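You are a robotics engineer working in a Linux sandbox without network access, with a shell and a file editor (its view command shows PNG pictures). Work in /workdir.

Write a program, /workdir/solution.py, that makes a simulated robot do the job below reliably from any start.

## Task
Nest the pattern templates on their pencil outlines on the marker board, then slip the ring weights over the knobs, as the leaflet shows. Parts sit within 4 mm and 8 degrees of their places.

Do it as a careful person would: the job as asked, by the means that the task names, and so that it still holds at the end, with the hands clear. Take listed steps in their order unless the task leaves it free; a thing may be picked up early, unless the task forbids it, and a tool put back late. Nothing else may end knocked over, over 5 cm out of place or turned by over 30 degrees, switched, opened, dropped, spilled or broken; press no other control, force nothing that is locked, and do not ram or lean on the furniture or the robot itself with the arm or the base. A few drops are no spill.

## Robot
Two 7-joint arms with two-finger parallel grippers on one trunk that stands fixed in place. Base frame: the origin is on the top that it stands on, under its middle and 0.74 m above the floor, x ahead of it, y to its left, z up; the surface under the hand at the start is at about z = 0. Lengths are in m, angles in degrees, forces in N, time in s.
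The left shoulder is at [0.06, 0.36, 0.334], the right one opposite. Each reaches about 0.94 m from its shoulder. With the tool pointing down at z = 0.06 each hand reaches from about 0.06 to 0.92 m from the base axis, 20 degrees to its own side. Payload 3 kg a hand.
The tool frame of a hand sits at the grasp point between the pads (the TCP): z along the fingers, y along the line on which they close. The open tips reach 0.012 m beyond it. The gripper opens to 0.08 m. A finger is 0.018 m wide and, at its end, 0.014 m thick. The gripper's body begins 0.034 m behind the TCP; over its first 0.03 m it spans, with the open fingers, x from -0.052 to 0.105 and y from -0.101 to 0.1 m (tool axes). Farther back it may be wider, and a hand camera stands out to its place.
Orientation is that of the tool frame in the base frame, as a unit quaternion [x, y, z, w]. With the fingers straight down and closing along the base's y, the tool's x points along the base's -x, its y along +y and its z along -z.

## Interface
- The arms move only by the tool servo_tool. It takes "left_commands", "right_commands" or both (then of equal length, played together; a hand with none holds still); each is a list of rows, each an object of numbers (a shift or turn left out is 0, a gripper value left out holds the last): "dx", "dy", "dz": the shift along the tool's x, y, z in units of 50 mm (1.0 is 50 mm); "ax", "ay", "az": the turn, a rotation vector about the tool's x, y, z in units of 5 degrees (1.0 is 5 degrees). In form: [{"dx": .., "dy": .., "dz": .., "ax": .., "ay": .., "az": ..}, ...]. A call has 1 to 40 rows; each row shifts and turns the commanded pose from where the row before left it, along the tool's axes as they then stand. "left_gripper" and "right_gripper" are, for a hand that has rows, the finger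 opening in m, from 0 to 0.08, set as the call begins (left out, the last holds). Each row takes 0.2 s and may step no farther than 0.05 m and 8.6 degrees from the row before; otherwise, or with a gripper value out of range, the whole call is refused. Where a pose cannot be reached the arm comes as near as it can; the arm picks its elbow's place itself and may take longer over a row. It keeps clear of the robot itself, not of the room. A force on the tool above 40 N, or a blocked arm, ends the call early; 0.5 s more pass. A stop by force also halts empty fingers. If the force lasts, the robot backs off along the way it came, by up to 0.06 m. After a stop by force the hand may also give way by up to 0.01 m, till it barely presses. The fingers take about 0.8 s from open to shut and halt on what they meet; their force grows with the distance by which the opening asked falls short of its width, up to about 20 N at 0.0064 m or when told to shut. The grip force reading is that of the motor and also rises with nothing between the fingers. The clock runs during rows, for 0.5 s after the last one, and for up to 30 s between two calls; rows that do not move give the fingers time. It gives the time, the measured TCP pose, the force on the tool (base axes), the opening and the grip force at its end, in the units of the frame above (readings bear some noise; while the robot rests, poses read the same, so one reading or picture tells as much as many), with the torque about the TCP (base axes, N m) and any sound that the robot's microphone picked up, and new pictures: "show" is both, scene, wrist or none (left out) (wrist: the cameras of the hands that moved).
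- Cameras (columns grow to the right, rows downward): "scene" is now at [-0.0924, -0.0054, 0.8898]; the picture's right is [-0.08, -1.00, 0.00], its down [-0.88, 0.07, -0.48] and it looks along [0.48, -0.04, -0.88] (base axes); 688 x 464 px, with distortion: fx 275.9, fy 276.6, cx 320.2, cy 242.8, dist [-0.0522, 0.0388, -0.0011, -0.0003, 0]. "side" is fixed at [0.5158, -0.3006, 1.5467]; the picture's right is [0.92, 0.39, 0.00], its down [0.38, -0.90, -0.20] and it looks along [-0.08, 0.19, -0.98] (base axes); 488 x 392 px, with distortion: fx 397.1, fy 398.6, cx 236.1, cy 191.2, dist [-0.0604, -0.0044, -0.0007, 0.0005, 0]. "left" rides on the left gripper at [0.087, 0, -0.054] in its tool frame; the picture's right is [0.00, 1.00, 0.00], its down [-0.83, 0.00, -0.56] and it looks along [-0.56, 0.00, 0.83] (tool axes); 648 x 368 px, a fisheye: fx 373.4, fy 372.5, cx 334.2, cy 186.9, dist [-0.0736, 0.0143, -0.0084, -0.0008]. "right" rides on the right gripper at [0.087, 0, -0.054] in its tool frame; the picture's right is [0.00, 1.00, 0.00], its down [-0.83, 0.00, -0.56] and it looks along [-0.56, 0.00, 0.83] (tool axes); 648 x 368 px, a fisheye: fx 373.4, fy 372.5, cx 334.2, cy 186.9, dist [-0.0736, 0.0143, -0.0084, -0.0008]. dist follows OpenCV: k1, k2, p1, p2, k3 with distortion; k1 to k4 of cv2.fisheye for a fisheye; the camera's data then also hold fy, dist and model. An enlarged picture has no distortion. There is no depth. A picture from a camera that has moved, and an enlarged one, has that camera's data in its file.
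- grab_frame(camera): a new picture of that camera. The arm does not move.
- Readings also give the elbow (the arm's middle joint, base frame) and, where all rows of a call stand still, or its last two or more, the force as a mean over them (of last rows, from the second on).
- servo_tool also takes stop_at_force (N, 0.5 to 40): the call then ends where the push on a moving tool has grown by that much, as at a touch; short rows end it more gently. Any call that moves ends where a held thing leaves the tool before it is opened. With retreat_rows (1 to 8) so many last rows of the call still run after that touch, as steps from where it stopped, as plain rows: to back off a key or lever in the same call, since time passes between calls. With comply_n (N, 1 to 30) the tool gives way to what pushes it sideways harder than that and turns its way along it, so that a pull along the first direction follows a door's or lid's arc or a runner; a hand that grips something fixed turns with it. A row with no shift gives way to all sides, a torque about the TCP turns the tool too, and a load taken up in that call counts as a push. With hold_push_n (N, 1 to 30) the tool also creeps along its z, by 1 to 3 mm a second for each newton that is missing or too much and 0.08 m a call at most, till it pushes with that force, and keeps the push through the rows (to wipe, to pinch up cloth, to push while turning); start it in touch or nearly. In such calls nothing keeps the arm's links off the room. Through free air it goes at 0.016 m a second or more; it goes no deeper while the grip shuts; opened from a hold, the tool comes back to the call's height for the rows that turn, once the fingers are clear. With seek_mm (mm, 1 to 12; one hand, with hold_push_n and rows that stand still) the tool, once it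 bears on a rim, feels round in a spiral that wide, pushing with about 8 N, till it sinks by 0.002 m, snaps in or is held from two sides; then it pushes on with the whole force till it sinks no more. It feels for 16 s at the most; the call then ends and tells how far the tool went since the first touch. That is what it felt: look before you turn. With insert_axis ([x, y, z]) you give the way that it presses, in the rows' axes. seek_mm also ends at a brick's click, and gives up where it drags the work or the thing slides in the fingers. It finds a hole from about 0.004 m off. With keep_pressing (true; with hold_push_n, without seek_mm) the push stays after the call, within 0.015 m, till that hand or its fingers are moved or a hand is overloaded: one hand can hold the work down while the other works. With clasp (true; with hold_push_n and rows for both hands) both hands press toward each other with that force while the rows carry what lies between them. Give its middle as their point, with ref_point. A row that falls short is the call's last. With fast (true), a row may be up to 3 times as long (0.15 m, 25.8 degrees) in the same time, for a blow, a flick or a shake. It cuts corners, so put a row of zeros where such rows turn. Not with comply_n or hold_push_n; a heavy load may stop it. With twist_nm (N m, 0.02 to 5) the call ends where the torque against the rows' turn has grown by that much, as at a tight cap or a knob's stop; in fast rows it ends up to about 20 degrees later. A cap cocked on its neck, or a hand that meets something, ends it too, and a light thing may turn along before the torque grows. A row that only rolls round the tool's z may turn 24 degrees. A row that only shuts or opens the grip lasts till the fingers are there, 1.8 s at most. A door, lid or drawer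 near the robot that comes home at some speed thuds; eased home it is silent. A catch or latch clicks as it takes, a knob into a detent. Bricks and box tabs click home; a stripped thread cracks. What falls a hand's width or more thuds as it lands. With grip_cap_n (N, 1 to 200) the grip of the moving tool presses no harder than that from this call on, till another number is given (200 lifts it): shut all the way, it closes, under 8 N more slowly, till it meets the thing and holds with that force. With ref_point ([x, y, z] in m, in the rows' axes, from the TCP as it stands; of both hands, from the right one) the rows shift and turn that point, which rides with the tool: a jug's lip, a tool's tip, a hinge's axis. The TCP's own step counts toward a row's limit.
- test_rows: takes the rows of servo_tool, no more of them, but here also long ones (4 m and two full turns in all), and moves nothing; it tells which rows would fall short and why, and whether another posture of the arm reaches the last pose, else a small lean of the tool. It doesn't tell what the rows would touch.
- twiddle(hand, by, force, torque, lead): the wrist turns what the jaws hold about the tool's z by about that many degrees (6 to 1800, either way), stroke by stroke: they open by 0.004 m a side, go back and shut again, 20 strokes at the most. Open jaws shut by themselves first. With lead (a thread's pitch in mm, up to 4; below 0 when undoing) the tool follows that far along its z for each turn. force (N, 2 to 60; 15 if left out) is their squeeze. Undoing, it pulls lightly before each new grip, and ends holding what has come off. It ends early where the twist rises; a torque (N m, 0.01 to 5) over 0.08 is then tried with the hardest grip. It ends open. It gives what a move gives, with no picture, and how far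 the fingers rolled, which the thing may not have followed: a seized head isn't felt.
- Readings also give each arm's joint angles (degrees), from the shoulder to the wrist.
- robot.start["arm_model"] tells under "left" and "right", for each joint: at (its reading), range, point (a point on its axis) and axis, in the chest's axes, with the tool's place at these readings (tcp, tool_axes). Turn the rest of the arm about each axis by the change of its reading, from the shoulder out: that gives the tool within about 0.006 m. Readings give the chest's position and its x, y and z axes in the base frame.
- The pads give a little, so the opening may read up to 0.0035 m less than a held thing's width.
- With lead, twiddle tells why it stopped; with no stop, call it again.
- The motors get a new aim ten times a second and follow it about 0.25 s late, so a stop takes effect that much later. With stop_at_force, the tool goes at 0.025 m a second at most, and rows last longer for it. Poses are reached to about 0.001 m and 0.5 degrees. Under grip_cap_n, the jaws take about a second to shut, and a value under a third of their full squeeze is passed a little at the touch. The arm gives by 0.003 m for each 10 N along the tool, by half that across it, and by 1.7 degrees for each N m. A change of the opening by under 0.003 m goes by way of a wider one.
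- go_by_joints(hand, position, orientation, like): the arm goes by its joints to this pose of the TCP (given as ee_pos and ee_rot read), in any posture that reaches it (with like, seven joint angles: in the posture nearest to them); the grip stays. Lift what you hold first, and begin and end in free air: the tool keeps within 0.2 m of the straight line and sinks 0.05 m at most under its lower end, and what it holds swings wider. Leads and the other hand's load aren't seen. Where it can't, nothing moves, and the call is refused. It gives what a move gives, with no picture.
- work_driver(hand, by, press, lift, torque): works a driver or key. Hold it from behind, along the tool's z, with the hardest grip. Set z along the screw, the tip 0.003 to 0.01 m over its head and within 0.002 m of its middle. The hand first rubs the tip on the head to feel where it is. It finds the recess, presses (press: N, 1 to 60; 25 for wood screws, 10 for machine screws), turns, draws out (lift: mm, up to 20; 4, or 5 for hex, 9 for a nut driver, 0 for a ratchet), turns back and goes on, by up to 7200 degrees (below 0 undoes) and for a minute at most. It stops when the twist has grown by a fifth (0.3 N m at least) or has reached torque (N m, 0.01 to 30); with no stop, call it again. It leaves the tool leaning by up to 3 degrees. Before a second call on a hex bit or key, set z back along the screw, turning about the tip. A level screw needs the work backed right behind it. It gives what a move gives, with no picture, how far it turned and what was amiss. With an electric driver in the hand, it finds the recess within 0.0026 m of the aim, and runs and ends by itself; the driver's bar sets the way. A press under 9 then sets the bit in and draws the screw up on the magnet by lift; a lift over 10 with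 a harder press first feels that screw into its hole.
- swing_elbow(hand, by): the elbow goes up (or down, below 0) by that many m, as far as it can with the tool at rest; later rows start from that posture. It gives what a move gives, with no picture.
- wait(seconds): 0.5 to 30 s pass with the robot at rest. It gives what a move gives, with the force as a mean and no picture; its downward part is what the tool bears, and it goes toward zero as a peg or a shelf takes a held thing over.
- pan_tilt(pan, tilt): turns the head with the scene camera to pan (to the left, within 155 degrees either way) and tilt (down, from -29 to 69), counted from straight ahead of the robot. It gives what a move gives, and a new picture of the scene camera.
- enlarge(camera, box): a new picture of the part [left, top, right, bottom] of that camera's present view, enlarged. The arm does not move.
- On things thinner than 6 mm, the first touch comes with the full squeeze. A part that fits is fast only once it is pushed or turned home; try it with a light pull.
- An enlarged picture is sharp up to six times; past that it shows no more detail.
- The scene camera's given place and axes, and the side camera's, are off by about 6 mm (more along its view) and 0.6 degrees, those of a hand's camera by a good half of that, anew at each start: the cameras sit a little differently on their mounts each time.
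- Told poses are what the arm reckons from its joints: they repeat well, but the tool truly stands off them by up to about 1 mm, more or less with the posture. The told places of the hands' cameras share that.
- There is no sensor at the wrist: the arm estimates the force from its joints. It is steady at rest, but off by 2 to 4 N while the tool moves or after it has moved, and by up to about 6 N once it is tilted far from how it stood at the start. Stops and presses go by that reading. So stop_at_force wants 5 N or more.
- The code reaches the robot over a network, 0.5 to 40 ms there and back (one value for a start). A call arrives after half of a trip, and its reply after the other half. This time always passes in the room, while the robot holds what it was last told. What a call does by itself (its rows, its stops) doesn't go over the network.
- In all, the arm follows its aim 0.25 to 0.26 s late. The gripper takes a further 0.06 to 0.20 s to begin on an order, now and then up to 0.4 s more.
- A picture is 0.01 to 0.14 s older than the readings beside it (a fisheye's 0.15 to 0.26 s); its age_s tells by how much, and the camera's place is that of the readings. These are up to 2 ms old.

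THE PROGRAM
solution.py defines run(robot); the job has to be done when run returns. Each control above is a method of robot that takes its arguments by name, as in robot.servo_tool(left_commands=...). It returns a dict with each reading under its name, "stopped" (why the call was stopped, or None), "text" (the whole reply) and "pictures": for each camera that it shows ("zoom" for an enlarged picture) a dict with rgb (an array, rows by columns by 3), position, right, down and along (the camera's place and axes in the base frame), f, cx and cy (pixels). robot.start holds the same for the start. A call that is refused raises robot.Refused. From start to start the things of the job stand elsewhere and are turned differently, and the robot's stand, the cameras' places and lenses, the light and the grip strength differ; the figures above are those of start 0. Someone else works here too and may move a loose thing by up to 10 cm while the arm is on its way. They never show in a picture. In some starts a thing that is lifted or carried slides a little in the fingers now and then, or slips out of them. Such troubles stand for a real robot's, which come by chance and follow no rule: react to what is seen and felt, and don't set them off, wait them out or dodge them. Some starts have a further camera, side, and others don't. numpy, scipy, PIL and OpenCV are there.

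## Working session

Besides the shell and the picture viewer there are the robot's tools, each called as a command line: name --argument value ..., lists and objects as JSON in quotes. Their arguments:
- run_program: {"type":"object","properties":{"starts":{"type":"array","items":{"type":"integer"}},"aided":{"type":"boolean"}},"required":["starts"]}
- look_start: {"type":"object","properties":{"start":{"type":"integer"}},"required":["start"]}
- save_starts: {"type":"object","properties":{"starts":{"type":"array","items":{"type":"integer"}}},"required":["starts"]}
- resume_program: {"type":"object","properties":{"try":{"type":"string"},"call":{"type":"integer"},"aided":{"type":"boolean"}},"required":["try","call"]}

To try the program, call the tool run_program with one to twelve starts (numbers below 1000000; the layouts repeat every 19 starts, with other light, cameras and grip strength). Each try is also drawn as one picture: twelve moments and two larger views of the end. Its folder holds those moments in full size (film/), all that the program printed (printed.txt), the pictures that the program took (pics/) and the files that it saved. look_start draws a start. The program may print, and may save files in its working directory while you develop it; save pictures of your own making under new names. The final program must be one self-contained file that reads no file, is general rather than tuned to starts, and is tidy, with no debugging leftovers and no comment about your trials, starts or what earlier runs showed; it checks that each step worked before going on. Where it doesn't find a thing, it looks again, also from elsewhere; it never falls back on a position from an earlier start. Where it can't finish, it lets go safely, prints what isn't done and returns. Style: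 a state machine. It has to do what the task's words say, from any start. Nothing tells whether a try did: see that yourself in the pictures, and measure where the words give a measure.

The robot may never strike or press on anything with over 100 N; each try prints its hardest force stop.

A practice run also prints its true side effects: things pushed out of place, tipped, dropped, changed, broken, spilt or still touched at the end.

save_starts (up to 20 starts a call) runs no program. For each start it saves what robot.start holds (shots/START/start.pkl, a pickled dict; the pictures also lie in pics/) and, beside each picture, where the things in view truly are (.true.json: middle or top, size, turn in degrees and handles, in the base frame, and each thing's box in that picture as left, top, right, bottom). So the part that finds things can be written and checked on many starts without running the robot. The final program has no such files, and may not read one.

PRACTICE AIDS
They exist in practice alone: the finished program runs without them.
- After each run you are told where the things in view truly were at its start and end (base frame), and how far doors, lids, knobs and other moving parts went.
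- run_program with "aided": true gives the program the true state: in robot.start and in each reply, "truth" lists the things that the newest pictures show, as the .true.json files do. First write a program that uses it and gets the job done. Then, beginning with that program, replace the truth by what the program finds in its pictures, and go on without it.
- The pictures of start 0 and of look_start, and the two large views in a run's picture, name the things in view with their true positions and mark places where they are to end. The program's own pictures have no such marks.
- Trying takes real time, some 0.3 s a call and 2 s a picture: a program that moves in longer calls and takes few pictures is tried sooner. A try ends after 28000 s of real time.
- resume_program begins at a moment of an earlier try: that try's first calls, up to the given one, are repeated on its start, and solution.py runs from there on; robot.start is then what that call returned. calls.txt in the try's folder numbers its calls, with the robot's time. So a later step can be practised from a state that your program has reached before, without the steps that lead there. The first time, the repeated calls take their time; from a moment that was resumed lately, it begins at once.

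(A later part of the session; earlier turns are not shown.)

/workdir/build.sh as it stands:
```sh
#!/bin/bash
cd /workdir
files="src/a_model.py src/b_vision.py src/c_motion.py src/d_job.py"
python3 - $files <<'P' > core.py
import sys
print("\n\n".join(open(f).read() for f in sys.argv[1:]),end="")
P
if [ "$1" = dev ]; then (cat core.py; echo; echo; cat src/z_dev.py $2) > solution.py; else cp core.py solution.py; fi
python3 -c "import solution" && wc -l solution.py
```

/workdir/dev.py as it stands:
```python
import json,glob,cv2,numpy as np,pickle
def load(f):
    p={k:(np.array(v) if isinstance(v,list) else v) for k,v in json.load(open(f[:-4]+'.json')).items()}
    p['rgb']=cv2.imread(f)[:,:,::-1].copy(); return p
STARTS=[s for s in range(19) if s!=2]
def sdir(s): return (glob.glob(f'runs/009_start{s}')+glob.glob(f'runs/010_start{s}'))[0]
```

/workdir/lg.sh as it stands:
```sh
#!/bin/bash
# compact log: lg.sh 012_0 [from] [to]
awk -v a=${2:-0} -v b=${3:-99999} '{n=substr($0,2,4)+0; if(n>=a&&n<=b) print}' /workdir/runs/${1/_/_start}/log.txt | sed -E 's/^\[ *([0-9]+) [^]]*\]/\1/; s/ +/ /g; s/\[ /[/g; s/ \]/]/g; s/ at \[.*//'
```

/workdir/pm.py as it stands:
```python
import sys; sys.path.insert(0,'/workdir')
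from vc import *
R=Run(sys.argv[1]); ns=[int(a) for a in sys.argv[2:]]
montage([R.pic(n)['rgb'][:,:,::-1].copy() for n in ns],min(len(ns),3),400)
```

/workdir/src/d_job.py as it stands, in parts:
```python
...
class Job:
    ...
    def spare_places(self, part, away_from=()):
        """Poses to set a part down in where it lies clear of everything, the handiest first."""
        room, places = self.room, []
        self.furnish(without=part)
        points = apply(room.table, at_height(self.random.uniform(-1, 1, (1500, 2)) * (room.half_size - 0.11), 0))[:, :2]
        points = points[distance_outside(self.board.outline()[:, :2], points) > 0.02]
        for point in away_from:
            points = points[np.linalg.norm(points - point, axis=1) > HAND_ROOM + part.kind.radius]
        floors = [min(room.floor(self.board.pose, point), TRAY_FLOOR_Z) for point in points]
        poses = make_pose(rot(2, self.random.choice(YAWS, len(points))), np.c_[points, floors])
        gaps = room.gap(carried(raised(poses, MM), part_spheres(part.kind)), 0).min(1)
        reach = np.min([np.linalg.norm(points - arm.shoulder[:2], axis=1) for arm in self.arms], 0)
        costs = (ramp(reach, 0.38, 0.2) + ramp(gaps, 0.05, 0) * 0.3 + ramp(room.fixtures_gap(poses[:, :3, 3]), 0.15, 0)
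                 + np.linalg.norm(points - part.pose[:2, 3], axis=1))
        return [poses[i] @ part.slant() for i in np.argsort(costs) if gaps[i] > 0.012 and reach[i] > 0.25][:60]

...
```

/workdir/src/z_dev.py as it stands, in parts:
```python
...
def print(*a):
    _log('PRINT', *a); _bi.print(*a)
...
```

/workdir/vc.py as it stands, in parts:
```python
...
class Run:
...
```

run_program --starts '[30012,30013,30014,30015,30016,30017,30018,30019,30020,30021,30022,30023]'

```text
start 30012: the program ran to its end; ended at 799 s after 541 calls; force stops 0; side effects: none; picture: runs/031_start30012/film.png
truly, at the start (base frame, m): marker board middle [0.25, 0.155, 0.007], turned -7.0 degrees; pocket flap template middle [0.225, 0.572, 0.021], turned -90.0 degrees; pocket flap template middle [0.276, 0.406, 0.021], turned -3.0 degrees; diamond gusset template middle [0.23, -0.07, 0.021], turned -70.0 degrees; vent gusset template middle [0.497, -0.092, 0.015], turned 51.0 degrees; vent gusset template middle [0.428, -0.391, 0.015], turned -103.0 degrees; pocket flap template middle [0.327, 0.709, 0.015], turned 176.0 degrees; pocket flap template middle [0.095, 0.528, 0.015], turned 66.0 degrees; cuff template middle [0.318, -0.122, 0.021], turned -90.0 degrees; zip guard template middle [0.05, -0.115, 0.015], turned -83.0 degrees; placket template middle [0.407, -0.118, 0.021], turned -90.0 degrees; sleeve tab template middle [0.493, -0.207, 0.015], turned 110.0 degrees; ring weight middle [0.573, 0.487, 0.007], turned -167.0 degrees; ring weight middle [0.495, 0.447, 0.007], turned 100.0 degrees; ring weight middle [0.389, 0.578, 0.013], turned 180.0 degrees; ring weight middle [0.297, 0.508, 0.013], turned 94.0 degrees
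truly, at the end (base frame, m): marker board middle [0.25, 0.155, 0.007], turned -7.0 degrees; pocket flap template middle [0.172, 0.081, 0.024], turned 173.0 degrees; pocket flap template middle [0.18, 0.142, 0.024], turned -7.0 degrees; diamond gusset template middle [0.244, 0.103, 0.024], turned -97.0 degrees; vent gusset template middle [0.365, 0.088, 0.024], turned -6.0 degrees; vent gusset template middle [0.123, 0.118, 0.024], turned 174.0 degrees; pocket flap template middle [0.309, 0.065, 0.024], turned 173.0 degrees; pocket flap template middle [0.316, 0.126, 0.024], turned -6.0 degrees; cuff template middle [0.209, 0.2, 0.024], turned -7.0 degrees; zip guard template middle [0.344, 0.185, 0.024], turned -6.0 degrees; placket template middle [0.211, 0.252, 0.024], turned -7.0 degrees; sleeve tab template middle [0.337, 0.237, 0.024], turned -7.0 degrees; ring weight middle [0.209, 0.2, 0.02], turned 29.0 degrees; ring weight middle [0.309, 0.065, 0.02], turned 33.0 degrees; ring weight middle [0.172, 0.081, 0.02], turned 103.0 degrees; ring weight middle [0.179, 0.142, 0.02], turned -3.0 degrees
APPROACH: the pocket flap is not where it was
SET_DOWN: the vent gusset has shifted in the fingers
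CARRY: the right arm did not finish its move (stopped (right hand): the held thing left the tool; the commanded pose is now the measured one)
All parts are in place.

start 30013: the program ran to its end; ended at 718 s after 462 calls; force stops 0; side effects: none; picture: runs/031_start30013/film.png
truly, at the start (base frame, m): marker board middle [0.382, -0.096, 0.007], turned -90.0 degrees; pocket flap template middle [0.275, 0.322, 0.021], turned -90.0 degrees; pocket flap template middle [0.275, 0.168, 0.021], turned 90.0 degrees; diamond gusset template middle [0.28, -0.32, 0.021], turned -70.0 degrees; vent gusset template middle [0.144, -0.218, 0.015], turned 128.0 degrees; vent gusset template middle [0.466, -0.542, 0.021], turned -101.0 degrees; pocket flap template middle [0.405, 0.323, 0.021], turned 174.0 degrees; pocket flap template middle [0.351, 0.161, 0.021], turned 89.0 degrees; cuff template middle [0.368, -0.372, 0.021], turned -90.0 degrees; zip guard template middle [0.179, -0.561, 0.015], turned 125.0 degrees; placket template middle [0.457, -0.368, 0.021], turned -90.0 degrees; sleeve tab template middle [0.171, -0.418, 0.015], turned -84.0 degrees; ring weight middle [0.624, 0.205, 0.007], turned 165.0 degrees; ring weight middle [0.281, 0.465, 0.007], turned 97.0 degrees; ring weight middle [0.551, 0.208, 0.007], turned -89.0 degrees; ring weight middle [0.582, 0.274, 0.007], turned -26.0 degrees
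truly, at the end (base frame, m): marker board middle [0.382, -0.096, 0.007], turned -90.0 degrees; pocket flap template middle [0.361, -0.165, 0.024], turned -90.0 degrees; pocket flap template middle [0.36, -0.027, 0.024], turned -89.0 degrees; diamond gusset template middle [0.329, -0.097, 0.024], turned 1.0 degrees; vent gusset template middle [0.331, -0.218, 0.024], turned -89.0 degrees; vent gusset template middle [0.329, 0.026, 0.024], turned 91.0 degrees; pocket flap template middle [0.3, -0.166, 0.024], turned 90.0 degrees; pocket flap template middle [0.299, -0.028, 0.024], turned 91.0 degrees; cuff template middle [0.422, -0.049, 0.024], turned -89.0 degrees; zip guard template middle [0.422, -0.187, 0.024], turned -90.0 degrees; placket template middle [0.473, -0.044, 0.024], turned -90.0 degrees; sleeve tab template middle [0.474, -0.173, 0.024], turned -90.0 degrees; ring weight middle [0.361, -0.166, 0.02], turned 76.0 degrees; ring weight middle [0.422, -0.049, 0.02], turned 127.0 degrees; ring weight middle [0.301, -0.165, 0.02], turned -109.0 degrees; ring weight middle [0.299, -0.028, 0.02], turned -76.0 degrees
All parts are in place.

start 30014: the program ran to its end; ended at 649 s after 427 calls; force stops 0; side effects: none; picture: runs/031_start30014/film.png
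truly, at the start (base frame, m): marker board middle [0.353, -0.095, 0.007], turned -87.0 degrees; pocket flap template middle [0.262, 0.33, 0.021], turned -91.0 degrees; pocket flap template middle [0.259, 0.176, 0.021], turned 89.0 degrees; diamond gusset template middle [0.284, -0.497, 0.021], turned 170.0 degrees; vent gusset template middle [0.123, -0.466, 0.015], turned -155.0 degrees; vent gusset template middle [0.341, -0.662, 0.015], turned 96.0 degrees; pocket flap template middle [0.349, 0.328, 0.021], turned 89.0 degrees; pocket flap template middle [0.346, 0.174, 0.021], turned -91.0 degrees; cuff template middle [0.368, -0.372, 0.021], turned -90.0 degrees; zip guard template middle [0.368, -0.533, 0.021], turned -90.0 degrees; placket template middle [0.457, -0.368, 0.021], turned -90.0 degrees; sleeve tab template middle [0.573, -0.566, 0.015], turned -52.0 degrees; ring weight middle [0.596, 0.426, 0.007], turned -6.0 degrees; ring weight middle [0.654, 0.217, 0.007], turned 171.0 degrees; ring weight middle [0.317, 0.478, 0.007], turned 16.0 degrees; ring weight middle [0.428, 0.308, 0.013], turned -89.0 degrees
truly, at the end (base frame, m): marker board middle [0.353, -0.095, 0.007], turned -87.0 degrees; pocket flap template middle [0.335, -0.164, 0.024], turned -87.0 degrees; pocket flap template middle [0.268, -0.031, 0.024], turned 92.0 degrees; diamond gusset template middle [0.302, -0.097, 0.024], turned -87.0 degrees; vent gusset template middle [0.307, -0.219, 0.024], turned -88.0 degrees; vent gusset template middle [0.296, 0.024, 0.024], turned 92.0 degrees; pocket flap template middle [0.329, -0.027, 0.024], turned -88.0 degrees; pocket flap template middle [0.274, -0.167, 0.024], turned 92.0 degrees; cuff template middle [0.392, -0.046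, 0.024], turned -87.0 degrees; zip guard template middle [0.397, -0.184, 0.024], turned -87.0 degrees; placket template middle [0.443, -0.039, 0.024], turned -87.0 degrees; sleeve tab template middle [0.449, -0.168, 0.024], turned -87.0 degrees; ring weight middle [0.274, -0.167, 0.02], turned -93.0 degrees; ring weight middle [0.329, -0.028, 0.02], turned 13.0 degrees; ring weight middle [0.335, -0.164, 0.02], turned 98.0 degrees; ring weight middle [0.267, -0.031, 0.02], turned -127.0 degrees
All parts are in place.

start 30015: the program ran to its end; ended at 694 s after 441 calls; force stops 0; side effects: none; picture: runs/031_start30015/film.png
truly, at the start (base frame, m): marker board middle [0.365, -0.093, 0.007], turned -89.0 degrees; pocket flap template middle [0.275, 0.322, 0.021], turned -90.0 degrees; pocket flap template middle [0.275, 0.168, 0.021], turned 90.0 degrees; diamond gusset template middle [0.408, -0.542, 0.021], turned -175.0 degrees; vent gusset template middle [0.139, -0.453, 0.015], turned 91.0 degrees; vent gusset template middle [0.166, -0.3, 0.015], turned 23.0 degrees; pocket flap template middle [0.362, 0.322, 0.021], turned 90.0 degrees; pocket flap template middle [0.156, 0.221, 0.015], turned 88.0 degrees; cuff template middle [0.368, -0.372, 0.021], turned -90.0 degrees; zip guard template middle [0.613, -0.404, 0.015], turned 30.0 degrees; placket template middle [0.457, -0.368, 0.021], turned -90.0 degrees; sleeve tab template middle [0.315, -0.642, 0.015], turned 171.0 degrees; ring weight middle [0.597, 0.205, 0.007], turned 127.0 degrees; ring weight middle [0.441, 0.189, 0.013], turned -1.0 degrees; ring weight middle [0.371, 0.472, 0.007], turned 81.0 degrees; ring weight middle [0.149, 0.055, 0.007], turned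 157.0 degrees
truly, at the end (base frame, m): marker board middle [0.365, -0.093, 0.007], turned -89.0 degrees; pocket flap template middle [0.343, -0.025, 0.024], turned -89.0 degrees; pocket flap template middle [0.281, -0.026, 0.024], turned 91.0 degrees; diamond gusset template middle [0.313, -0.094, 0.024], turned -89.0 degrees; vent gusset template middle [0.312, 0.028, 0.024], turned 92.0 degrees; vent gusset template middle [0.315, -0.216, 0.024], turned -89.0 degrees; pocket flap template middle [0.284, -0.163, 0.024], turned 91.0 degrees; pocket flap template middle [0.345, -0.162, 0.024], turned -88.0 degrees; cuff template middle [0.404, -0.047, 0.024], turned -89.0 degrees; zip guard template middle [0.407, -0.182, 0.024], turned -88.0 degrees; placket template middle [0.457, -0.04, 0.024], turned -89.0 degrees; sleeve tab template middle [0.457, -0.169, 0.024], turned -89.0 degrees; ring weight middle [0.283, -0.164, 0.02], turned 58.0 degrees; ring weight middle [0.28, -0.026, 0.02], turned -31.0 degrees; ring weight middle [0.404, -0.047, 0.02], turned 112.0 degrees; ring weight middle [0.343, -0.025, 0.02], turned 116.0 degrees
All parts are in place.

start 30016: the program ran to its end; ended at 720 s after 470 calls; force stops 0; side effects: none; picture: runs/031_start30016/film.png
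truly, at the start (base frame, m): marker board middle [0.37, -0.087, 0.007], turned -89.0 degrees; pocket flap template middle [0.274, 0.352, 0.021], turned -98.0 degrees; pocket flap template middle [0.254, 0.199, 0.021], turned 82.0 degrees; diamond gusset template middle [0.203, -0.569, 0.015], turned -123.0 degrees; vent gusset template middle [0.269, -0.372, 0.021], turned -123.0 degrees; vent gusset template middle [0.174, -0.452, 0.015], turned -140.0 degrees; pocket flap template middle [0.36, 0.34, 0.021], turned 82.0 degrees; pocket flap template middle [0.34, 0.188, 0.021], turned -98.0 degrees; cuff template middle [0.146, -0.161, 0.015], turned 90.0 degrees; zip guard template middle [0.389, -0.53, 0.021], turned 96.0 degrees; placket template middle [0.403, -0.323, 0.021], turned 8.0 degrees; sleeve tab template middle [0.5, -0.645, 0.015], turned -16.0 degrees; ring weight middle [0.439, 0.322, 0.013], turned 93.0 degrees; ring weight middle [0.653, 0.266, 0.007], turned 92.0 degrees; ring weight middle [0.444, 0.154, 0.013], turned 49.0 degrees; ring weight middle [0.552, 0.18, 0.007], turned -92.0 degrees
truly, at the end (base frame, m): marker board middle [0.37, -0.087, 0.007], turned -89.0 degrees; pocket flap template middle [0.349, -0.155, 0.024], turned -89.0 degrees; pocket flap template middle [0.348, -0.019, 0.024], turned -89.0 degrees; diamond gusset template middle [0.318, -0.088, 0.024], turned -89.0 degrees; vent gusset template middle [0.316, 0.034, 0.024], turned 90.0 degrees; vent gusset template middle [0.32, -0.21, 0.024], turned -89.0 degrees; pocket flap template middle [0.288, -0.156, 0.024], turned 91.0 degrees; pocket flap template middle [0.287, -0.019, 0.024], turned 91.0 degrees; cuff template middle [0.409, -0.041, 0.024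], turned -89.0 degrees; zip guard template middle [0.411, -0.177, 0.024], turned -90.0 degrees; placket template middle [0.462, -0.035, 0.024], turned -89.0 degrees; sleeve tab template middle [0.463, -0.163, 0.024], turned -90.0 degrees; ring weight middle [0.286, -0.019, 0.02], turned 54.0 degrees; ring weight middle [0.288, -0.156, 0.02], turned 43.0 degrees; ring weight middle [0.409, -0.041, 0.02], turned 27.0 degrees; ring weight middle [0.348, -0.018, 0.02], turned 168.0 degrees
SET_DOWN: the right arm did not finish its move (stopped in row 10 (right hand): the force on the tool changed by as much as was asked; the commanded pose now lies on the row's line, as far along as the tool got)
All parts are in place.

start 30017: the program ran to its end; ended at 659 s after 442 calls; force stops 0; side effects: none; picture: runs/031_start30017/film.png
truly, at the start (base frame, m): marker board middle [0.283, -0.004, 0.007], turned 176.0 degrees; pocket flap template middle [0.275, 0.422, 0.021], turned -90.0 degrees; pocket flap template middle [0.275, 0.268, 0.021], turned 90.0 degrees; diamond gusset template middle [0.156, -0.246, 0.015], turned 143.0 degrees; vent gusset template middle [0.297, -0.189, 0.021], turned 83.0 degrees; vent gusset template middle [0.625, -0.434, 0.015], turned -58.0 degrees; pocket flap template middle [0.362, 0.422, 0.021], turned 90.0 degrees; pocket flap template middle [0.362, 0.268, 0.021], turned -90.0 degrees; cuff template middle [0.368, -0.272, 0.021], turned -90.0 degrees; zip guard template middle [0.276, -0.535, 0.015], turned -30.0 degrees; placket template middle [0.457, -0.268, 0.021], turned -90.0 degrees; sleeve tab template middle [0.423, -0.515, 0.015], turned 179.0 degrees; ring weight middle [0.57,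 0.289, 0.007], turned 2.0 degrees; ring weight middle [0.585, 0.541, 0.007], turned -169.0 degrees; ring weight middle [0.649, 0.44, 0.007], turned -171.0 degrees; ring weight middle [0.435, 0.321, 0.013], turned -108.0 degrees
truly, at the end (base frame, m): marker board middle [0.283, -0.004, 0.007], turned 176.0 degrees; pocket flap template middle [0.216, 0.022, 0.024], turned 176.0 degrees; pocket flap template middle [0.352, 0.012, 0.024], turned 176.0 degrees; diamond gusset template middle [0.286, 0.048, 0.024], turned 176.0 degrees; vent gusset template middle [0.165, 0.056, 0.024], turned 176.0 degrees; vent gusset template middle [0.408, 0.04, 0.024], turned -4.0 degrees; pocket flap template middle [0.22, 0.083, 0.024], turned -4.0 degrees; pocket flap template middle [0.357, 0.073, 0.024], turned -4.0 degrees; cuff template middle [0.325, -0.047, 0.024], turned 176.0 degrees; zip guard template middle [0.19, -0.038, 0.024], turned 176.0 degrees; placket template middle [0.327, -0.099, 0.024], turned 176.0 degrees; sleeve tab template middle [0.199, -0.091, 0.024], turned 176.0 degrees; ring weight middle [0.353, 0.013, 0.02], turned -42.0 degrees; ring weight middle [0.326, -0.047, 0.02], turned 158.0 degrees; ring weight middle [0.216, 0.021, 0.02], turned 105.0 degrees; ring weight middle [0.357, 0.074, 0.02], turned -142.0 degrees
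All parts are in place.

start 30018: the program ran to its end; ended at 696 s after 443 calls; force stops 0; side effects: none; picture: runs/031_start30018/film.png
truly, at the start (base frame, m): marker board middle [0.305, -0.09, 0.007], turned -90.0 degrees; pocket flap template middle [0.225, 0.322, 0.021], turned -90.0 degrees; pocket flap template middle [0.225, 0.168, 0.021], turned 90.0 degrees; diamond gusset template middle [0.383, -0.329, 0.021], turned 92.0 degrees; vent gusset template middle [0.104, -0.241, 0.015], turned -143.0 degrees; vent gusset template middle [0.276, -0.348, 0.021], turned -87.0 degrees; pocket flap template middle [0.312, 0.322, 0.021], turned 90.0 degrees; pocket flap template middle [0.389, 0.464, 0.015], turned 177.0 degrees; cuff template middle [0.4, -0.64, 0.015], turned -4.0 degrees; zip guard template middle [0.318, -0.533, 0.021], turned -90.0 degrees; placket template middle [0.358, -0.415, 0.021], turned -174.0 degrees; sleeve tab template middle [0.531, -0.495, 0.015], turned -121.0 degrees; ring weight middle [0.618, 0.187, 0.007], turned -40.0 degrees; ring weight middle [0.592, 0.27, 0.007], turned 106.0 degrees; ring weight middle [0.519, 0.47, 0.007], turned -21.0 degrees; ring weight middle [0.411, 0.212, 0.013], turned -58.0 degrees
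truly, at the end (base frame, m): marker board middle [0.305, -0.09, 0.007], turned -90.0 degrees; pocket flap template middle [0.285, -0.021, 0.024], turned -90.0 degrees; pocket flap template middle [0.223, -0.022, 0.024], turned 90.0 degrees; diamond gusset template middle [0.253, -0.09, 0.024], turned 0.0 degrees; vent gusset template middle [0.252, -0.212, 0.024], turned -90.0 degrees; vent gusset template middle [0.253, 0.032, 0.024], turned 90.0 degrees; pocket flap template middle [0.223, -0.158, 0.024], turned 90.0 degrees; pocket flap template middle [0.284, -0.159, 0.024], turned -90.0 degrees; cuff template middle [0.345, -0.044, 0.024], turned -90.0 degrees; zip guard template middle [0.345, -0.181, 0.024], turned -90.0 degrees; placket template middle [0.397, -0.039, 0.024], turned -90.0 degrees; sleeve tab template middle [0.397, -0.167, 0.024], turned -90.0 degrees; ring weight middle [0.346, -0.044, 0.02], turned 160.0 degrees; ring weight middle [0.224, -0.158, 0.02], turned 46.0 degrees; ring weight middle [0.285, -0.022, 0.02], turned -111.0 degrees; ring weight middle [0.224, -0.022, 0.02], turned -108.0 degrees
All parts are in place.

start 30019: the program ran to its end; ended at 682 s after 453 calls; force stops 0; side effects: none; picture: runs/031_start30019/film.png
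truly, at the start (base frame, m): marker board middle [0.311, 0.11, 0.007], turned 176.0 degrees; pocket flap template middle [0.306, 0.505, 0.021], turned -174.0 degrees; pocket flap template middle [0.275, 0.368, 0.021], turned 90.0 degrees; diamond gusset template middle [0.528, -0.2, 0.015], turned 93.0 degrees; vent gusset template middle [0.094, -0.103, 0.015], turned -168.0 degrees; vent gusset template middle [0.506, -0.416, 0.015], turned 124.0 degrees; pocket flap template middle [0.623, 0.452, 0.015], turned 87.0 degrees; pocket flap template middle [0.409, 0.325, 0.021], turned 3.0 degrees; cuff template middle [0.368, -0.172, 0.021], turned -90.0 degrees; zip guard template middle [0.284, -0.333, 0.021], turned -106.0 degrees; placket template middle [0.457, -0.168, 0.021], turned -90.0 degrees; sleeve tab template middle [0.137, -0.234, 0.015], turned 101.0 degrees; ring weight middle [0.462, 0.478, 0.013], turned -99.0 degrees; ring weight middle [0.551, 0.653, 0.007], turned 116.0 degrees; ring weight middle [0.385, 0.662, 0.007], turned 114.0 degrees; ring weight middle [0.536, 0.374, 0.007], turned -52.0 degrees
truly, at the end (base frame, m): marker board middle [0.311, 0.11, 0.007], turned 176.0 degrees; pocket flap template middle [0.381, 0.127, 0.024], turned 176.0 degrees; pocket flap template middle [0.245, 0.136, 0.024], turned 176.0 degrees; diamond gusset template middle [0.315, 0.162, 0.024], turned 176.0 degrees; vent gusset template middle [0.193, 0.17, 0.024], turned 175.0 degrees; vent gusset template middle [0.437, 0.153, 0.024], turned -4.0 degrees; pocket flap template middle [0.249, 0.198, 0.024], turned -5.0 degrees; pocket flap template middle [0.386, 0.188, 0.024], turned -5.0 degrees; cuff template middle [0.354, 0.067, 0.024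], turned 176.0 degrees; zip guard template middle [0.218, 0.077, 0.024], turned 176.0 degrees; placket template middle [0.355, 0.015, 0.024], turned 176.0 degrees; sleeve tab template middle [0.228, 0.024, 0.024], turned 176.0 degrees; ring weight middle [0.386, 0.188, 0.02], turned -155.0 degrees; ring weight middle [0.244, 0.136, 0.02], turned 80.0 degrees; ring weight middle [0.354, 0.068, 0.02], turned 49.0 degrees; ring weight middle [0.381, 0.127, 0.02], turned -127.0 degrees
All parts are in place.

start 30020: the program ran to its end; ended at 690 s after 450 calls; force stops 0; side effects: none; picture: runs/031_start30020/film.png
truly, at the start (base frame, m): marker board middle [0.334, 0.011, 0.007], turned 165.0 degrees; pocket flap template middle [0.634, 0.416, 0.015], turned 94.0 degrees; pocket flap template middle [0.275, 0.268, 0.021], turned 90.0 degrees; diamond gusset template middle [0.271, -0.285, 0.021], turned -4.0 degrees; vent gusset template middle [0.177, -0.43, 0.015], turned 125.0 degrees; vent gusset template middle [0.277, -0.423, 0.021], turned 57.0 degrees; pocket flap template middle [0.362, 0.422, 0.021], turned 90.0 degrees; pocket flap template middle [0.362, 0.268, 0.021], turned -90.0 degrees; cuff template middle [0.368, -0.272, 0.021], turned -90.0 degrees; zip guard template middle [0.587, -0.449, 0.015], turned 87.0 degrees; placket template middle [0.457, -0.268, 0.021], turned -90.0 degrees; sleeve tab template middle [0.4, -0.544, 0.015], turned -161.0 degrees; ring weight middle [0.453, 0.459, 0.013], turned -90.0 degrees; ring weight middle [0.267, 0.449, 0.013], turned -86.0 degrees; ring weight middle [0.464, 0.56, 0.007], turned -76.0 degrees; ring weight middle [0.452, 0.371, 0.013], turned 1.0 degrees
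truly, at the end (base frame, m): marker board middle [0.334, 0.011, 0.007], turned 165.0 degrees; pocket flap template middle [0.421, 0.073, 0.024], turned -15.0 degrees; pocket flap template middle [0.273, 0.049, 0.024], turned 166.0 degrees; diamond gusset template middle [0.347, 0.061, 0.024], turned 166.0 degrees; vent gusset template middle [0.229, 0.092, 0.024], turned 166.0 degrees; vent gusset template middle [0.465, 0.03, 0.024], turned -15.0 degrees; pocket flap template middle [0.405, 0.015, 0.024], turned 166.0 degrees; pocket flap template middle [0.289, 0.108, 0.024], turned -14.0 degrees; cuff template middle [0.369, -0.039, 0.024], turned 166.0 degrees; zip guard template middle [0.237, -0.004, 0.024], turned 165.0 degrees; placket template middle [0.36, -0.091, 0.024], turned 166.0 degrees; sleeve tab template middle [0.237, -0.058, 0.024], turned 165.0 degrees; ring weight middle [0.289, 0.108, 0.02], turned -105.0 degrees; ring weight middle [0.273, 0.049, 0.02], turned 160.0 degrees; ring weight middle [0.405, 0.015, 0.02], turned -151.0 degrees; ring weight middle [0.421, 0.073, 0.02], turned -64.0 degrees
All parts are in place.

start 30021: the program ran to its end; ended at 649 s after 436 calls; force stops 0; side effects: none; picture: runs/031_start30021/film.png
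truly, at the start (base frame, m): marker board middle [0.355, -0.09, 0.007], turned -90.0 degrees; pocket flap template middle [0.275, 0.322, 0.021], turned -90.0 degrees; pocket flap template middle [0.194, 0.155, 0.015], turned 89.0 degrees; diamond gusset template middle [0.167, -0.208, 0.015], turned 10.0 degrees; vent gusset template middle [0.135, -0.605, 0.015], turned -70.0 degrees; vent gusset template middle [0.555, -0.496, 0.015], turned 27.0 degrees; pocket flap template middle [0.393, 0.357, 0.021], turned -175.0 degrees; pocket flap template middle [0.362, 0.168, 0.021], turned -90.0 degrees; cuff template middle [0.368, -0.372, 0.021], turned -90.0 degrees; zip guard template middle [0.358, -0.522, 0.021], turned -169.0 degrees; placket template middle [0.457, -0.368, 0.021], turned -90.0 degrees; sleeve tab template middle [0.457, -0.522, 0.021], turned -90.0 degrees; ring weight middle [0.435, 0.207, 0.013], turned -159.0 degrees; ring weight middle [0.521, 0.212, 0.007], turned 158.0 degrees; ring weight middle [0.641, 0.276, 0.007], turned -58.0 degrees; ring weight middle [0.287, 0.211, 0.013], turned -117.0 degrees
truly, at the end (base frame, m): marker board middle [0.355, -0.09, 0.007], turned -90.0 degrees; pocket flap template middle [0.334, -0.159, 0.024], turned -90.0 degrees; pocket flap template middle [0.334, -0.022, 0.024], turned -90.0 degrees; diamond gusset template middle [0.303, -0.09, 0.024], turned 0.0 degrees; vent gusset template middle [0.304, -0.212, 0.024], turned -90.0 degrees; vent gusset template middle [0.303, 0.032, 0.024], turned 90.0 degrees; pocket flap template middle [0.273, -0.022, 0.024], turned 91.0 degrees; pocket flap template middle [0.273, -0.159, 0.024], turned 90.0 degrees; cuff template middle [0.395, -0.044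, 0.024], turned -90.0 degrees; zip guard template middle [0.395, -0.181, 0.024], turned -90.0 degrees; placket template middle [0.448, -0.039, 0.024], turned -90.0 degrees; sleeve tab template middle [0.447, -0.167, 0.024], turned -90.0 degrees; ring weight middle [0.273, -0.022, 0.02], turned 172.0 degrees; ring weight middle [0.334, -0.159, 0.02], turned 158.0 degrees; ring weight middle [0.274, -0.159, 0.02], turned -117.0 degrees; ring weight middle [0.334, -0.022, 0.02], turned -157.0 degrees
All parts are in place.

start 30022: the program ran to its end; ended at 671 s after 448 calls; force stops 0; side effects: none; picture: runs/031_start30022/film.png
truly, at the start (base frame, m): marker board middle [0.305, 0.06, 0.007], turned -90.0 degrees; pocket flap template middle [0.225, 0.472, 0.021], turned -90.0 degrees; pocket flap template middle [0.225, 0.318, 0.021], turned 90.0 degrees; diamond gusset template middle [0.116, -0.097, 0.015], turned -32.0 degrees; vent gusset template middle [0.513, -0.365, 0.015], turned 174.0 degrees; vent gusset template middle [0.212, -0.203, 0.021], turned 9.0 degrees; pocket flap template middle [0.312, 0.472, 0.021], turned 90.0 degrees; pocket flap template middle [0.335, 0.315, 0.021], turned 90.0 degrees; cuff template middle [0.318, -0.222, 0.021], turned -90.0 degrees; zip guard template middle [0.512, -0.207, 0.015], turned 178.0 degrees; placket template middle [0.407, -0.218, 0.021], turned -90.0 degrees; sleeve tab template middle [0.407, -0.372, 0.021], turned -90.0 degrees; ring weight middle [0.472, 0.425, 0.007], turned -115.0 degrees; ring weight middle [0.515, 0.348, 0.007], turned -33.0 degrees; ring weight middle [0.592, 0.457, 0.007], turned -165.0 degrees; ring weight middle [0.404, 0.352, 0.013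], turned -92.0 degrees
truly, at the end (base frame, m): marker board middle [0.305, 0.06, 0.007], turned -90.0 degrees; pocket flap template middle [0.284, 0.128, 0.024], turned -90.0 degrees; pocket flap template middle [0.284, -0.008, 0.024], turned -90.0 degrees; diamond gusset template middle [0.253, 0.06, 0.024], turned -90.0 degrees; vent gusset template middle [0.253, 0.182, 0.024], turned 89.0 degrees; vent gusset template middle [0.254, -0.063, 0.024], turned -90.0 degrees; pocket flap template middle [0.223, -0.008, 0.024], turned 90.0 degrees; pocket flap template middle [0.223, 0.128, 0.024], turned 90.0 degrees; cuff template middle [0.345, 0.106, 0.024], turned -90.0 degrees; zip guard template middle [0.345, -0.031, 0.024], turned -90.0 degrees; placket template middle [0.398, 0.111, 0.024], turned -90.0 degrees; sleeve tab template middle [0.397, -0.017, 0.024], turned -90.0 degrees; ring weight middle [0.284, 0.128, 0.02], turned -135.0 degrees; ring weight middle [0.223, -0.009, 0.02], turned -143.0 degrees; ring weight middle [0.283, -0.008, 0.02], turned 164.0 degrees; ring weight middle [0.223, 0.129, 0.02], turned -142.0 degrees
All parts are in place.

start 30023: the program ran to its end; ended at 709 s after 477 calls; force stops 0; side effects: none; picture: runs/031_start30023/film.png
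truly, at the start (base frame, m): marker board middle [0.343, -0.092, 0.007], turned -91.0 degrees; pocket flap template middle [0.275, 0.322, 0.021], turned -90.0 degrees; pocket flap template middle [0.275, 0.168, 0.021], turned 90.0 degrees; diamond gusset template middle [0.263, -0.395, 0.021], turned 50.0 degrees; vent gusset template middle [0.424, -0.561, 0.021], turned -67.0 degrees; vent gusset template middle [0.323, -0.519, 0.021], turned -155.0 degrees; pocket flap template middle [0.362, 0.322, 0.021], turned 90.0 degrees; pocket flap template middle [0.362, 0.168, 0.021], turned -90.0 degrees; cuff template middle [0.368, -0.372, 0.021], turned -90.0 degrees; zip guard template middle [0.313, -0.646, 0.015], turned -169.0 degrees; placket template middle [0.457, -0.368, 0.021], turned -90.0 degrees; sleeve tab template middle [0.654, -0.442, 0.015], turned 122.0 degrees; ring weight middle [0.415, 0.471, 0.007], turned 131.0 degrees; ring weight middle [0.111, 0.216, 0.007], turned -18.0 degrees; ring weight middle [0.438, 0.15, 0.013], turned 124.0 degrees; ring weight middle [0.557, 0.177, 0.007], turned -152.0 degrees
truly, at the end (base frame, m): marker board middle [0.343, -0.092, 0.007], turned -91.0 degrees; pocket flap template middle [0.321, -0.16, 0.024], turned -91.0 degrees; pocket flap template middle [0.261, -0.023, 0.024], turned 89.0 degrees; diamond gusset template middle [0.291, -0.091, 0.024], turned 89.0 degrees; vent gusset template middle [0.292, 0.031, 0.024], turned 90.0 degrees; vent gusset template middle [0.29, -0.213, 0.024], turned -90.0 degrees; pocket flap template middle [0.322, -0.023, 0.024], turned -91.0 degrees; pocket flap template middle [0.26, -0.159, 0.024], turned 89.0 degrees; cuff template middle [0.384, -0.046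, 0.024], turned -91.0 degrees; zip guard template middle [0.382, -0.183, 0.024], turned -90.0 degrees; placket template middle [0.436, -0.042, 0.024], turned -91.0 degrees; sleeve tab template middle [0.433, -0.17, 0.024], turned -91.0 degrees; ring weight middle [0.321, -0.022, 0.02], turned 50.0 degrees; ring weight middle [0.321, -0.16, 0.02], turned 68.0 degrees; ring weight middle [0.262, -0.022, 0.02], turned 113.0 degrees; ring weight middle [0.26, -0.159, 0.02], turned -163.0 degrees
GRASP: the right arm did not finish its move (stopped in row 8 (right hand): the held thing left the tool; the commanded pose is now the measured one)
All parts are in place.
```

```bash
cd /workdir && sed -i 's/        room, places = self.room, \[\]$/        room = self.room/' src/d_job.py && ./build.sh dev && python3 tidy.py | head -3 | cut -c1-60; cp core.py keep/core_031.py; ./lg.sh 030_30016 >/dev/null 2>&1; ./lg.sh 031_30016 | grep -B12 -A14 "PRINT SET_DOWN" | cut -c1-150
```

```text
2141 solution.py
['slack: float = 20 * MM  # How much lower it may hang once 
161 APPROACH
163 go right [328.74 -172.81 95.6] [20. -3. 15. 166. -33. 21. -52.] dq 6.9
164 go right [171.03 -456.81 75.2] [-29. 2. -11. 168. -0. 56. -1.] dq 1.2
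166 measure v166 vent gusset [0.95, 0.0] face 1.00 c 0.95 d [-1.01 -1.3 0.] [0. 0. 0.2]
166 GRASP
169 CARRY
171 go right [320.79 -214.79 82.5] [24. 16. -0. 142. 10. 68. 5.] dq 0.3
171 SET_DOWN
173 load v173 sup 0.74 d [0.03 -0.18 0.] [-0.01 -0. -0.54]
173 board v173 sup 0.93 d [-0.54 -1.14 -0.08] [0.04 0.03 -0.12]
173 LOAD vs goal [0.54 1.19 51.98] [-0.05 0.03 -0.43] misfit 1.40 w 9.2 F 1.0
174 servo_tool stopped in row 10 (right hand): the force on the tool changed by as much as was asked; the commanded pose now lies on the row's line, a
174 PRINT SET_DOWN: the right arm did not finish its move (stopped in row 10 (right hand): the force on the tool changed by as much as was asked; the 
174 RECOVER
177 CARRY
179 go right [426.61 -392.66 88.5] [4. 24. -8. 128. -1. 76. -4.] dq 0.4
179 SET_ASIDE
180 servo_tool stopped in row 12 (right hand): the force on the tool changed by as much as was asked; the commanded pose now lies on the row's line, a
180 RELEASE
182 CHOOSE
182 INSPECT
183 go right [388.1 -69.89 228.88] [41. 7. -0. 124. 0. 80. 0.] dq 2.6
186 board v186 sup 0.92 d [0.64 0.31 -0.7] [-0.1 -0.04 0.03]
186 SEAT pocket flap [1.0, 1.0] face 1.00 [-0.02 -0.27 0.] [0. -0. 0.11] misfit 0.40
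186 SEAT pocket flap [1.0, 1.0] face 1.00 [-0.04 0.23 0.] [0. 0. 0.01] misfit 0.25
186 SEAT vent gusset [0.94, 0.95] face 1.00 [-0.12 0.7 0.] [0. -0. -0.12] misfit 0.74
186 CHOOSE
```

```bash
cd /workdir && python3 - <<'E'
from vc import *
R=Run('031_30016')
for n in range(171,183):
    r=R.ok[n-1]; x=r[2]
    print(n,r[0],len(r[1].get('right_commands',[])),r[1].get('stop_at_force'),x.get('right_ee_pos'),x.get('right_force'),x.get('right_gripper_width'))
E
./lg.sh 031_30016 | grep "^161 PLAN\|^186 PLAN" | cut -c1-120; python3 pm.py 031_30016 166 173; grep -n "TOUCH_FORCE" src/*.py | cut -c1-150; grep -n "    def servo" -A48 src/c_motion.py
```

```text
171 go_by_joints 0 None [0.3203, -0.2142, 0.0822] [1.8, 0.4, 0.7] 0.0092
172 wait 0 None [0.3207, -0.2147, 0.0823] [1.8, 0.4, 1.0] 0.0092
173 enlarge 0 None None None None
174 servo_tool 10 10 [0.3195, -0.2141, 0.0449] [2.4, 1.9, 4.7] 0.0085
175 wait 0 None [0.3194, -0.2141, 0.045] [2.2, 1.9, 4.0] 0.0085
176 wait 0 None [0.3194, -0.2141, 0.045] [2.1, 2.0, 3.8] 0.0085
177 servo_tool 5 10 [0.3192, -0.214, 0.0776] [1.1, 2.2, 2.1] 0.0085
178 servo_tool 1 10 [0.3192, -0.2138, 0.0825] [2.1, 2.7, 1.9] 0.0085
179 go_by_joints 0 None [0.427, -0.3932, 0.0881] [1.4, 3.1, 2.6] 0.0085
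180 servo_tool 17 10 [0.4272, -0.3929, 0.0415] [0.6, 2.2, 2.8] 0.0085
181 servo_tool 3 None [0.4273, -0.3929, 0.0417] [-0.1, 2.4, 2.9] 0.0195
182 servo_tool 4 None [0.4269, -0.3924, 0.0885] [1.9, 2.3, 1.8] 0.0195
161 PLAN vent gusset right cost 5.39 lean 47 from [171.03 -456.81 0.] to [321.07 -214.83] slot [-29. 2. -11. 168. -0. 56
186 PLAN vent gusset right cost 1.09 lean 22 from [426.69 -392.75 6.] to [319.97 -214.97] slot [1. 11. -4. 148. -11. 42.
src/c_motion.py:12:TOUCH_FORCE = 10
src/c_motion.py:400:        self.note_move(self.robot.servo_tool(**self.rows(legs), stop_at_force=TOUCH_FORCE), legs[-1][0])
src/d_job.py:278:        arm.servo((raised(end, arm.commanded[2, 3] - end[2, 3]), 0.003), stop_at_force=1.5 * TOUCH_FORCE)
src/d_job.py:340:            arm.servo((top, 0.004), (raised(aim, rim + 6 * MM), 0.005), stop_at_force=TOUCH_FORCE)
395:    def servo(self, *legs, **options):
396-        self.check_arrival(self.robot.servo_tool(**self.rows(legs), **options), legs[-1][0])
397-
398-    def ease(self, *legs):
399-        """Go slowly through poses, as far as the arm reaches or until there is a light touch."""
400-        self.note_move(self.robot.servo_tool(**self.rows(legs), stop_at_force=TOUCH_FORCE), legs[-1][0])
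401-
402-    def made_good(self, aim, share=1.0):
403-        """The pose to command for a share of the way to an aim, given how the arm now stands off its command."""
404-        change = np.linalg.solve(self.tool, aim)
405-        turn = Rotation.from_rotvec(share * Rotation.from_matrix(change[:3, :3]).as_rotvec())
406-        return self.commanded @ make_pose(turn.as_matrix(), share * change[:3, 3])
407-
408-    def set_fingers(self, width):
409-        still = {self.side + "_commands": [{"dx": 0.0}] * 3, self.side + "_gripper": float(width)}
410-        self.note(self.robot.servo_tool(**still))
411-
412-    def rest(self, seconds=0.5):
413-        self.note(self.robot.wait(seconds=seconds))
414-
415-    def look(self, points=None):
416-        """Come to rest and take an enlarged picture of these points, or a wide one."""
417-        self.rest()
418-        camera = self.camera
419-        box = (camera.wide_box() if points is None else
420-               camera.box_around(apply(np.linalg.inv(self.tool @ CAMERA_ON_TOOL @ camera.mount), points)))
421-        picture = self.robot.enlarge(camera=self.side, box=box)["pictures"]["zoom"]
422-        return View(picture, camera, self.tool[:3, 3], self.width)
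```

View /tmp/a.png

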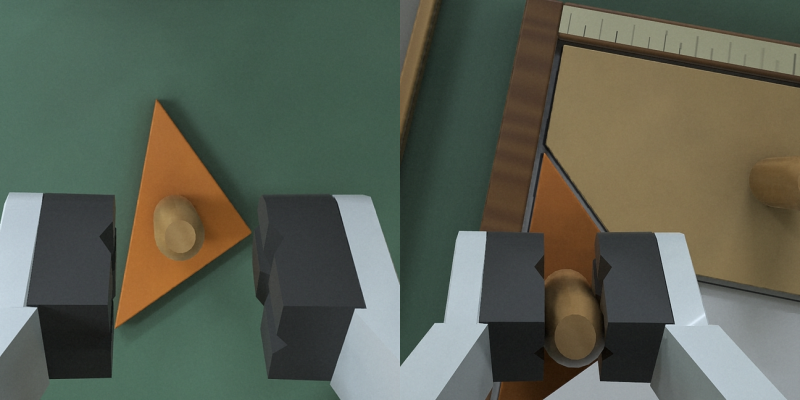

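```bash
cd /workdir && ./build.sh && python3 tidy.py | cut -c1-40; grep -n "open(\|_log\|pickle\|imwrite\|truth\|PRACTICE" solution.py; tail -4 solution.py; cp solution.py keep/solution_final.py; md5sum solution.py
```

```text
2026 solution.py
['slack: float = 20 * MM  # How much low


def run(robot):
    Job(robot).run()
ec509022e67889ee4b450fedbae05824  solution.py
```

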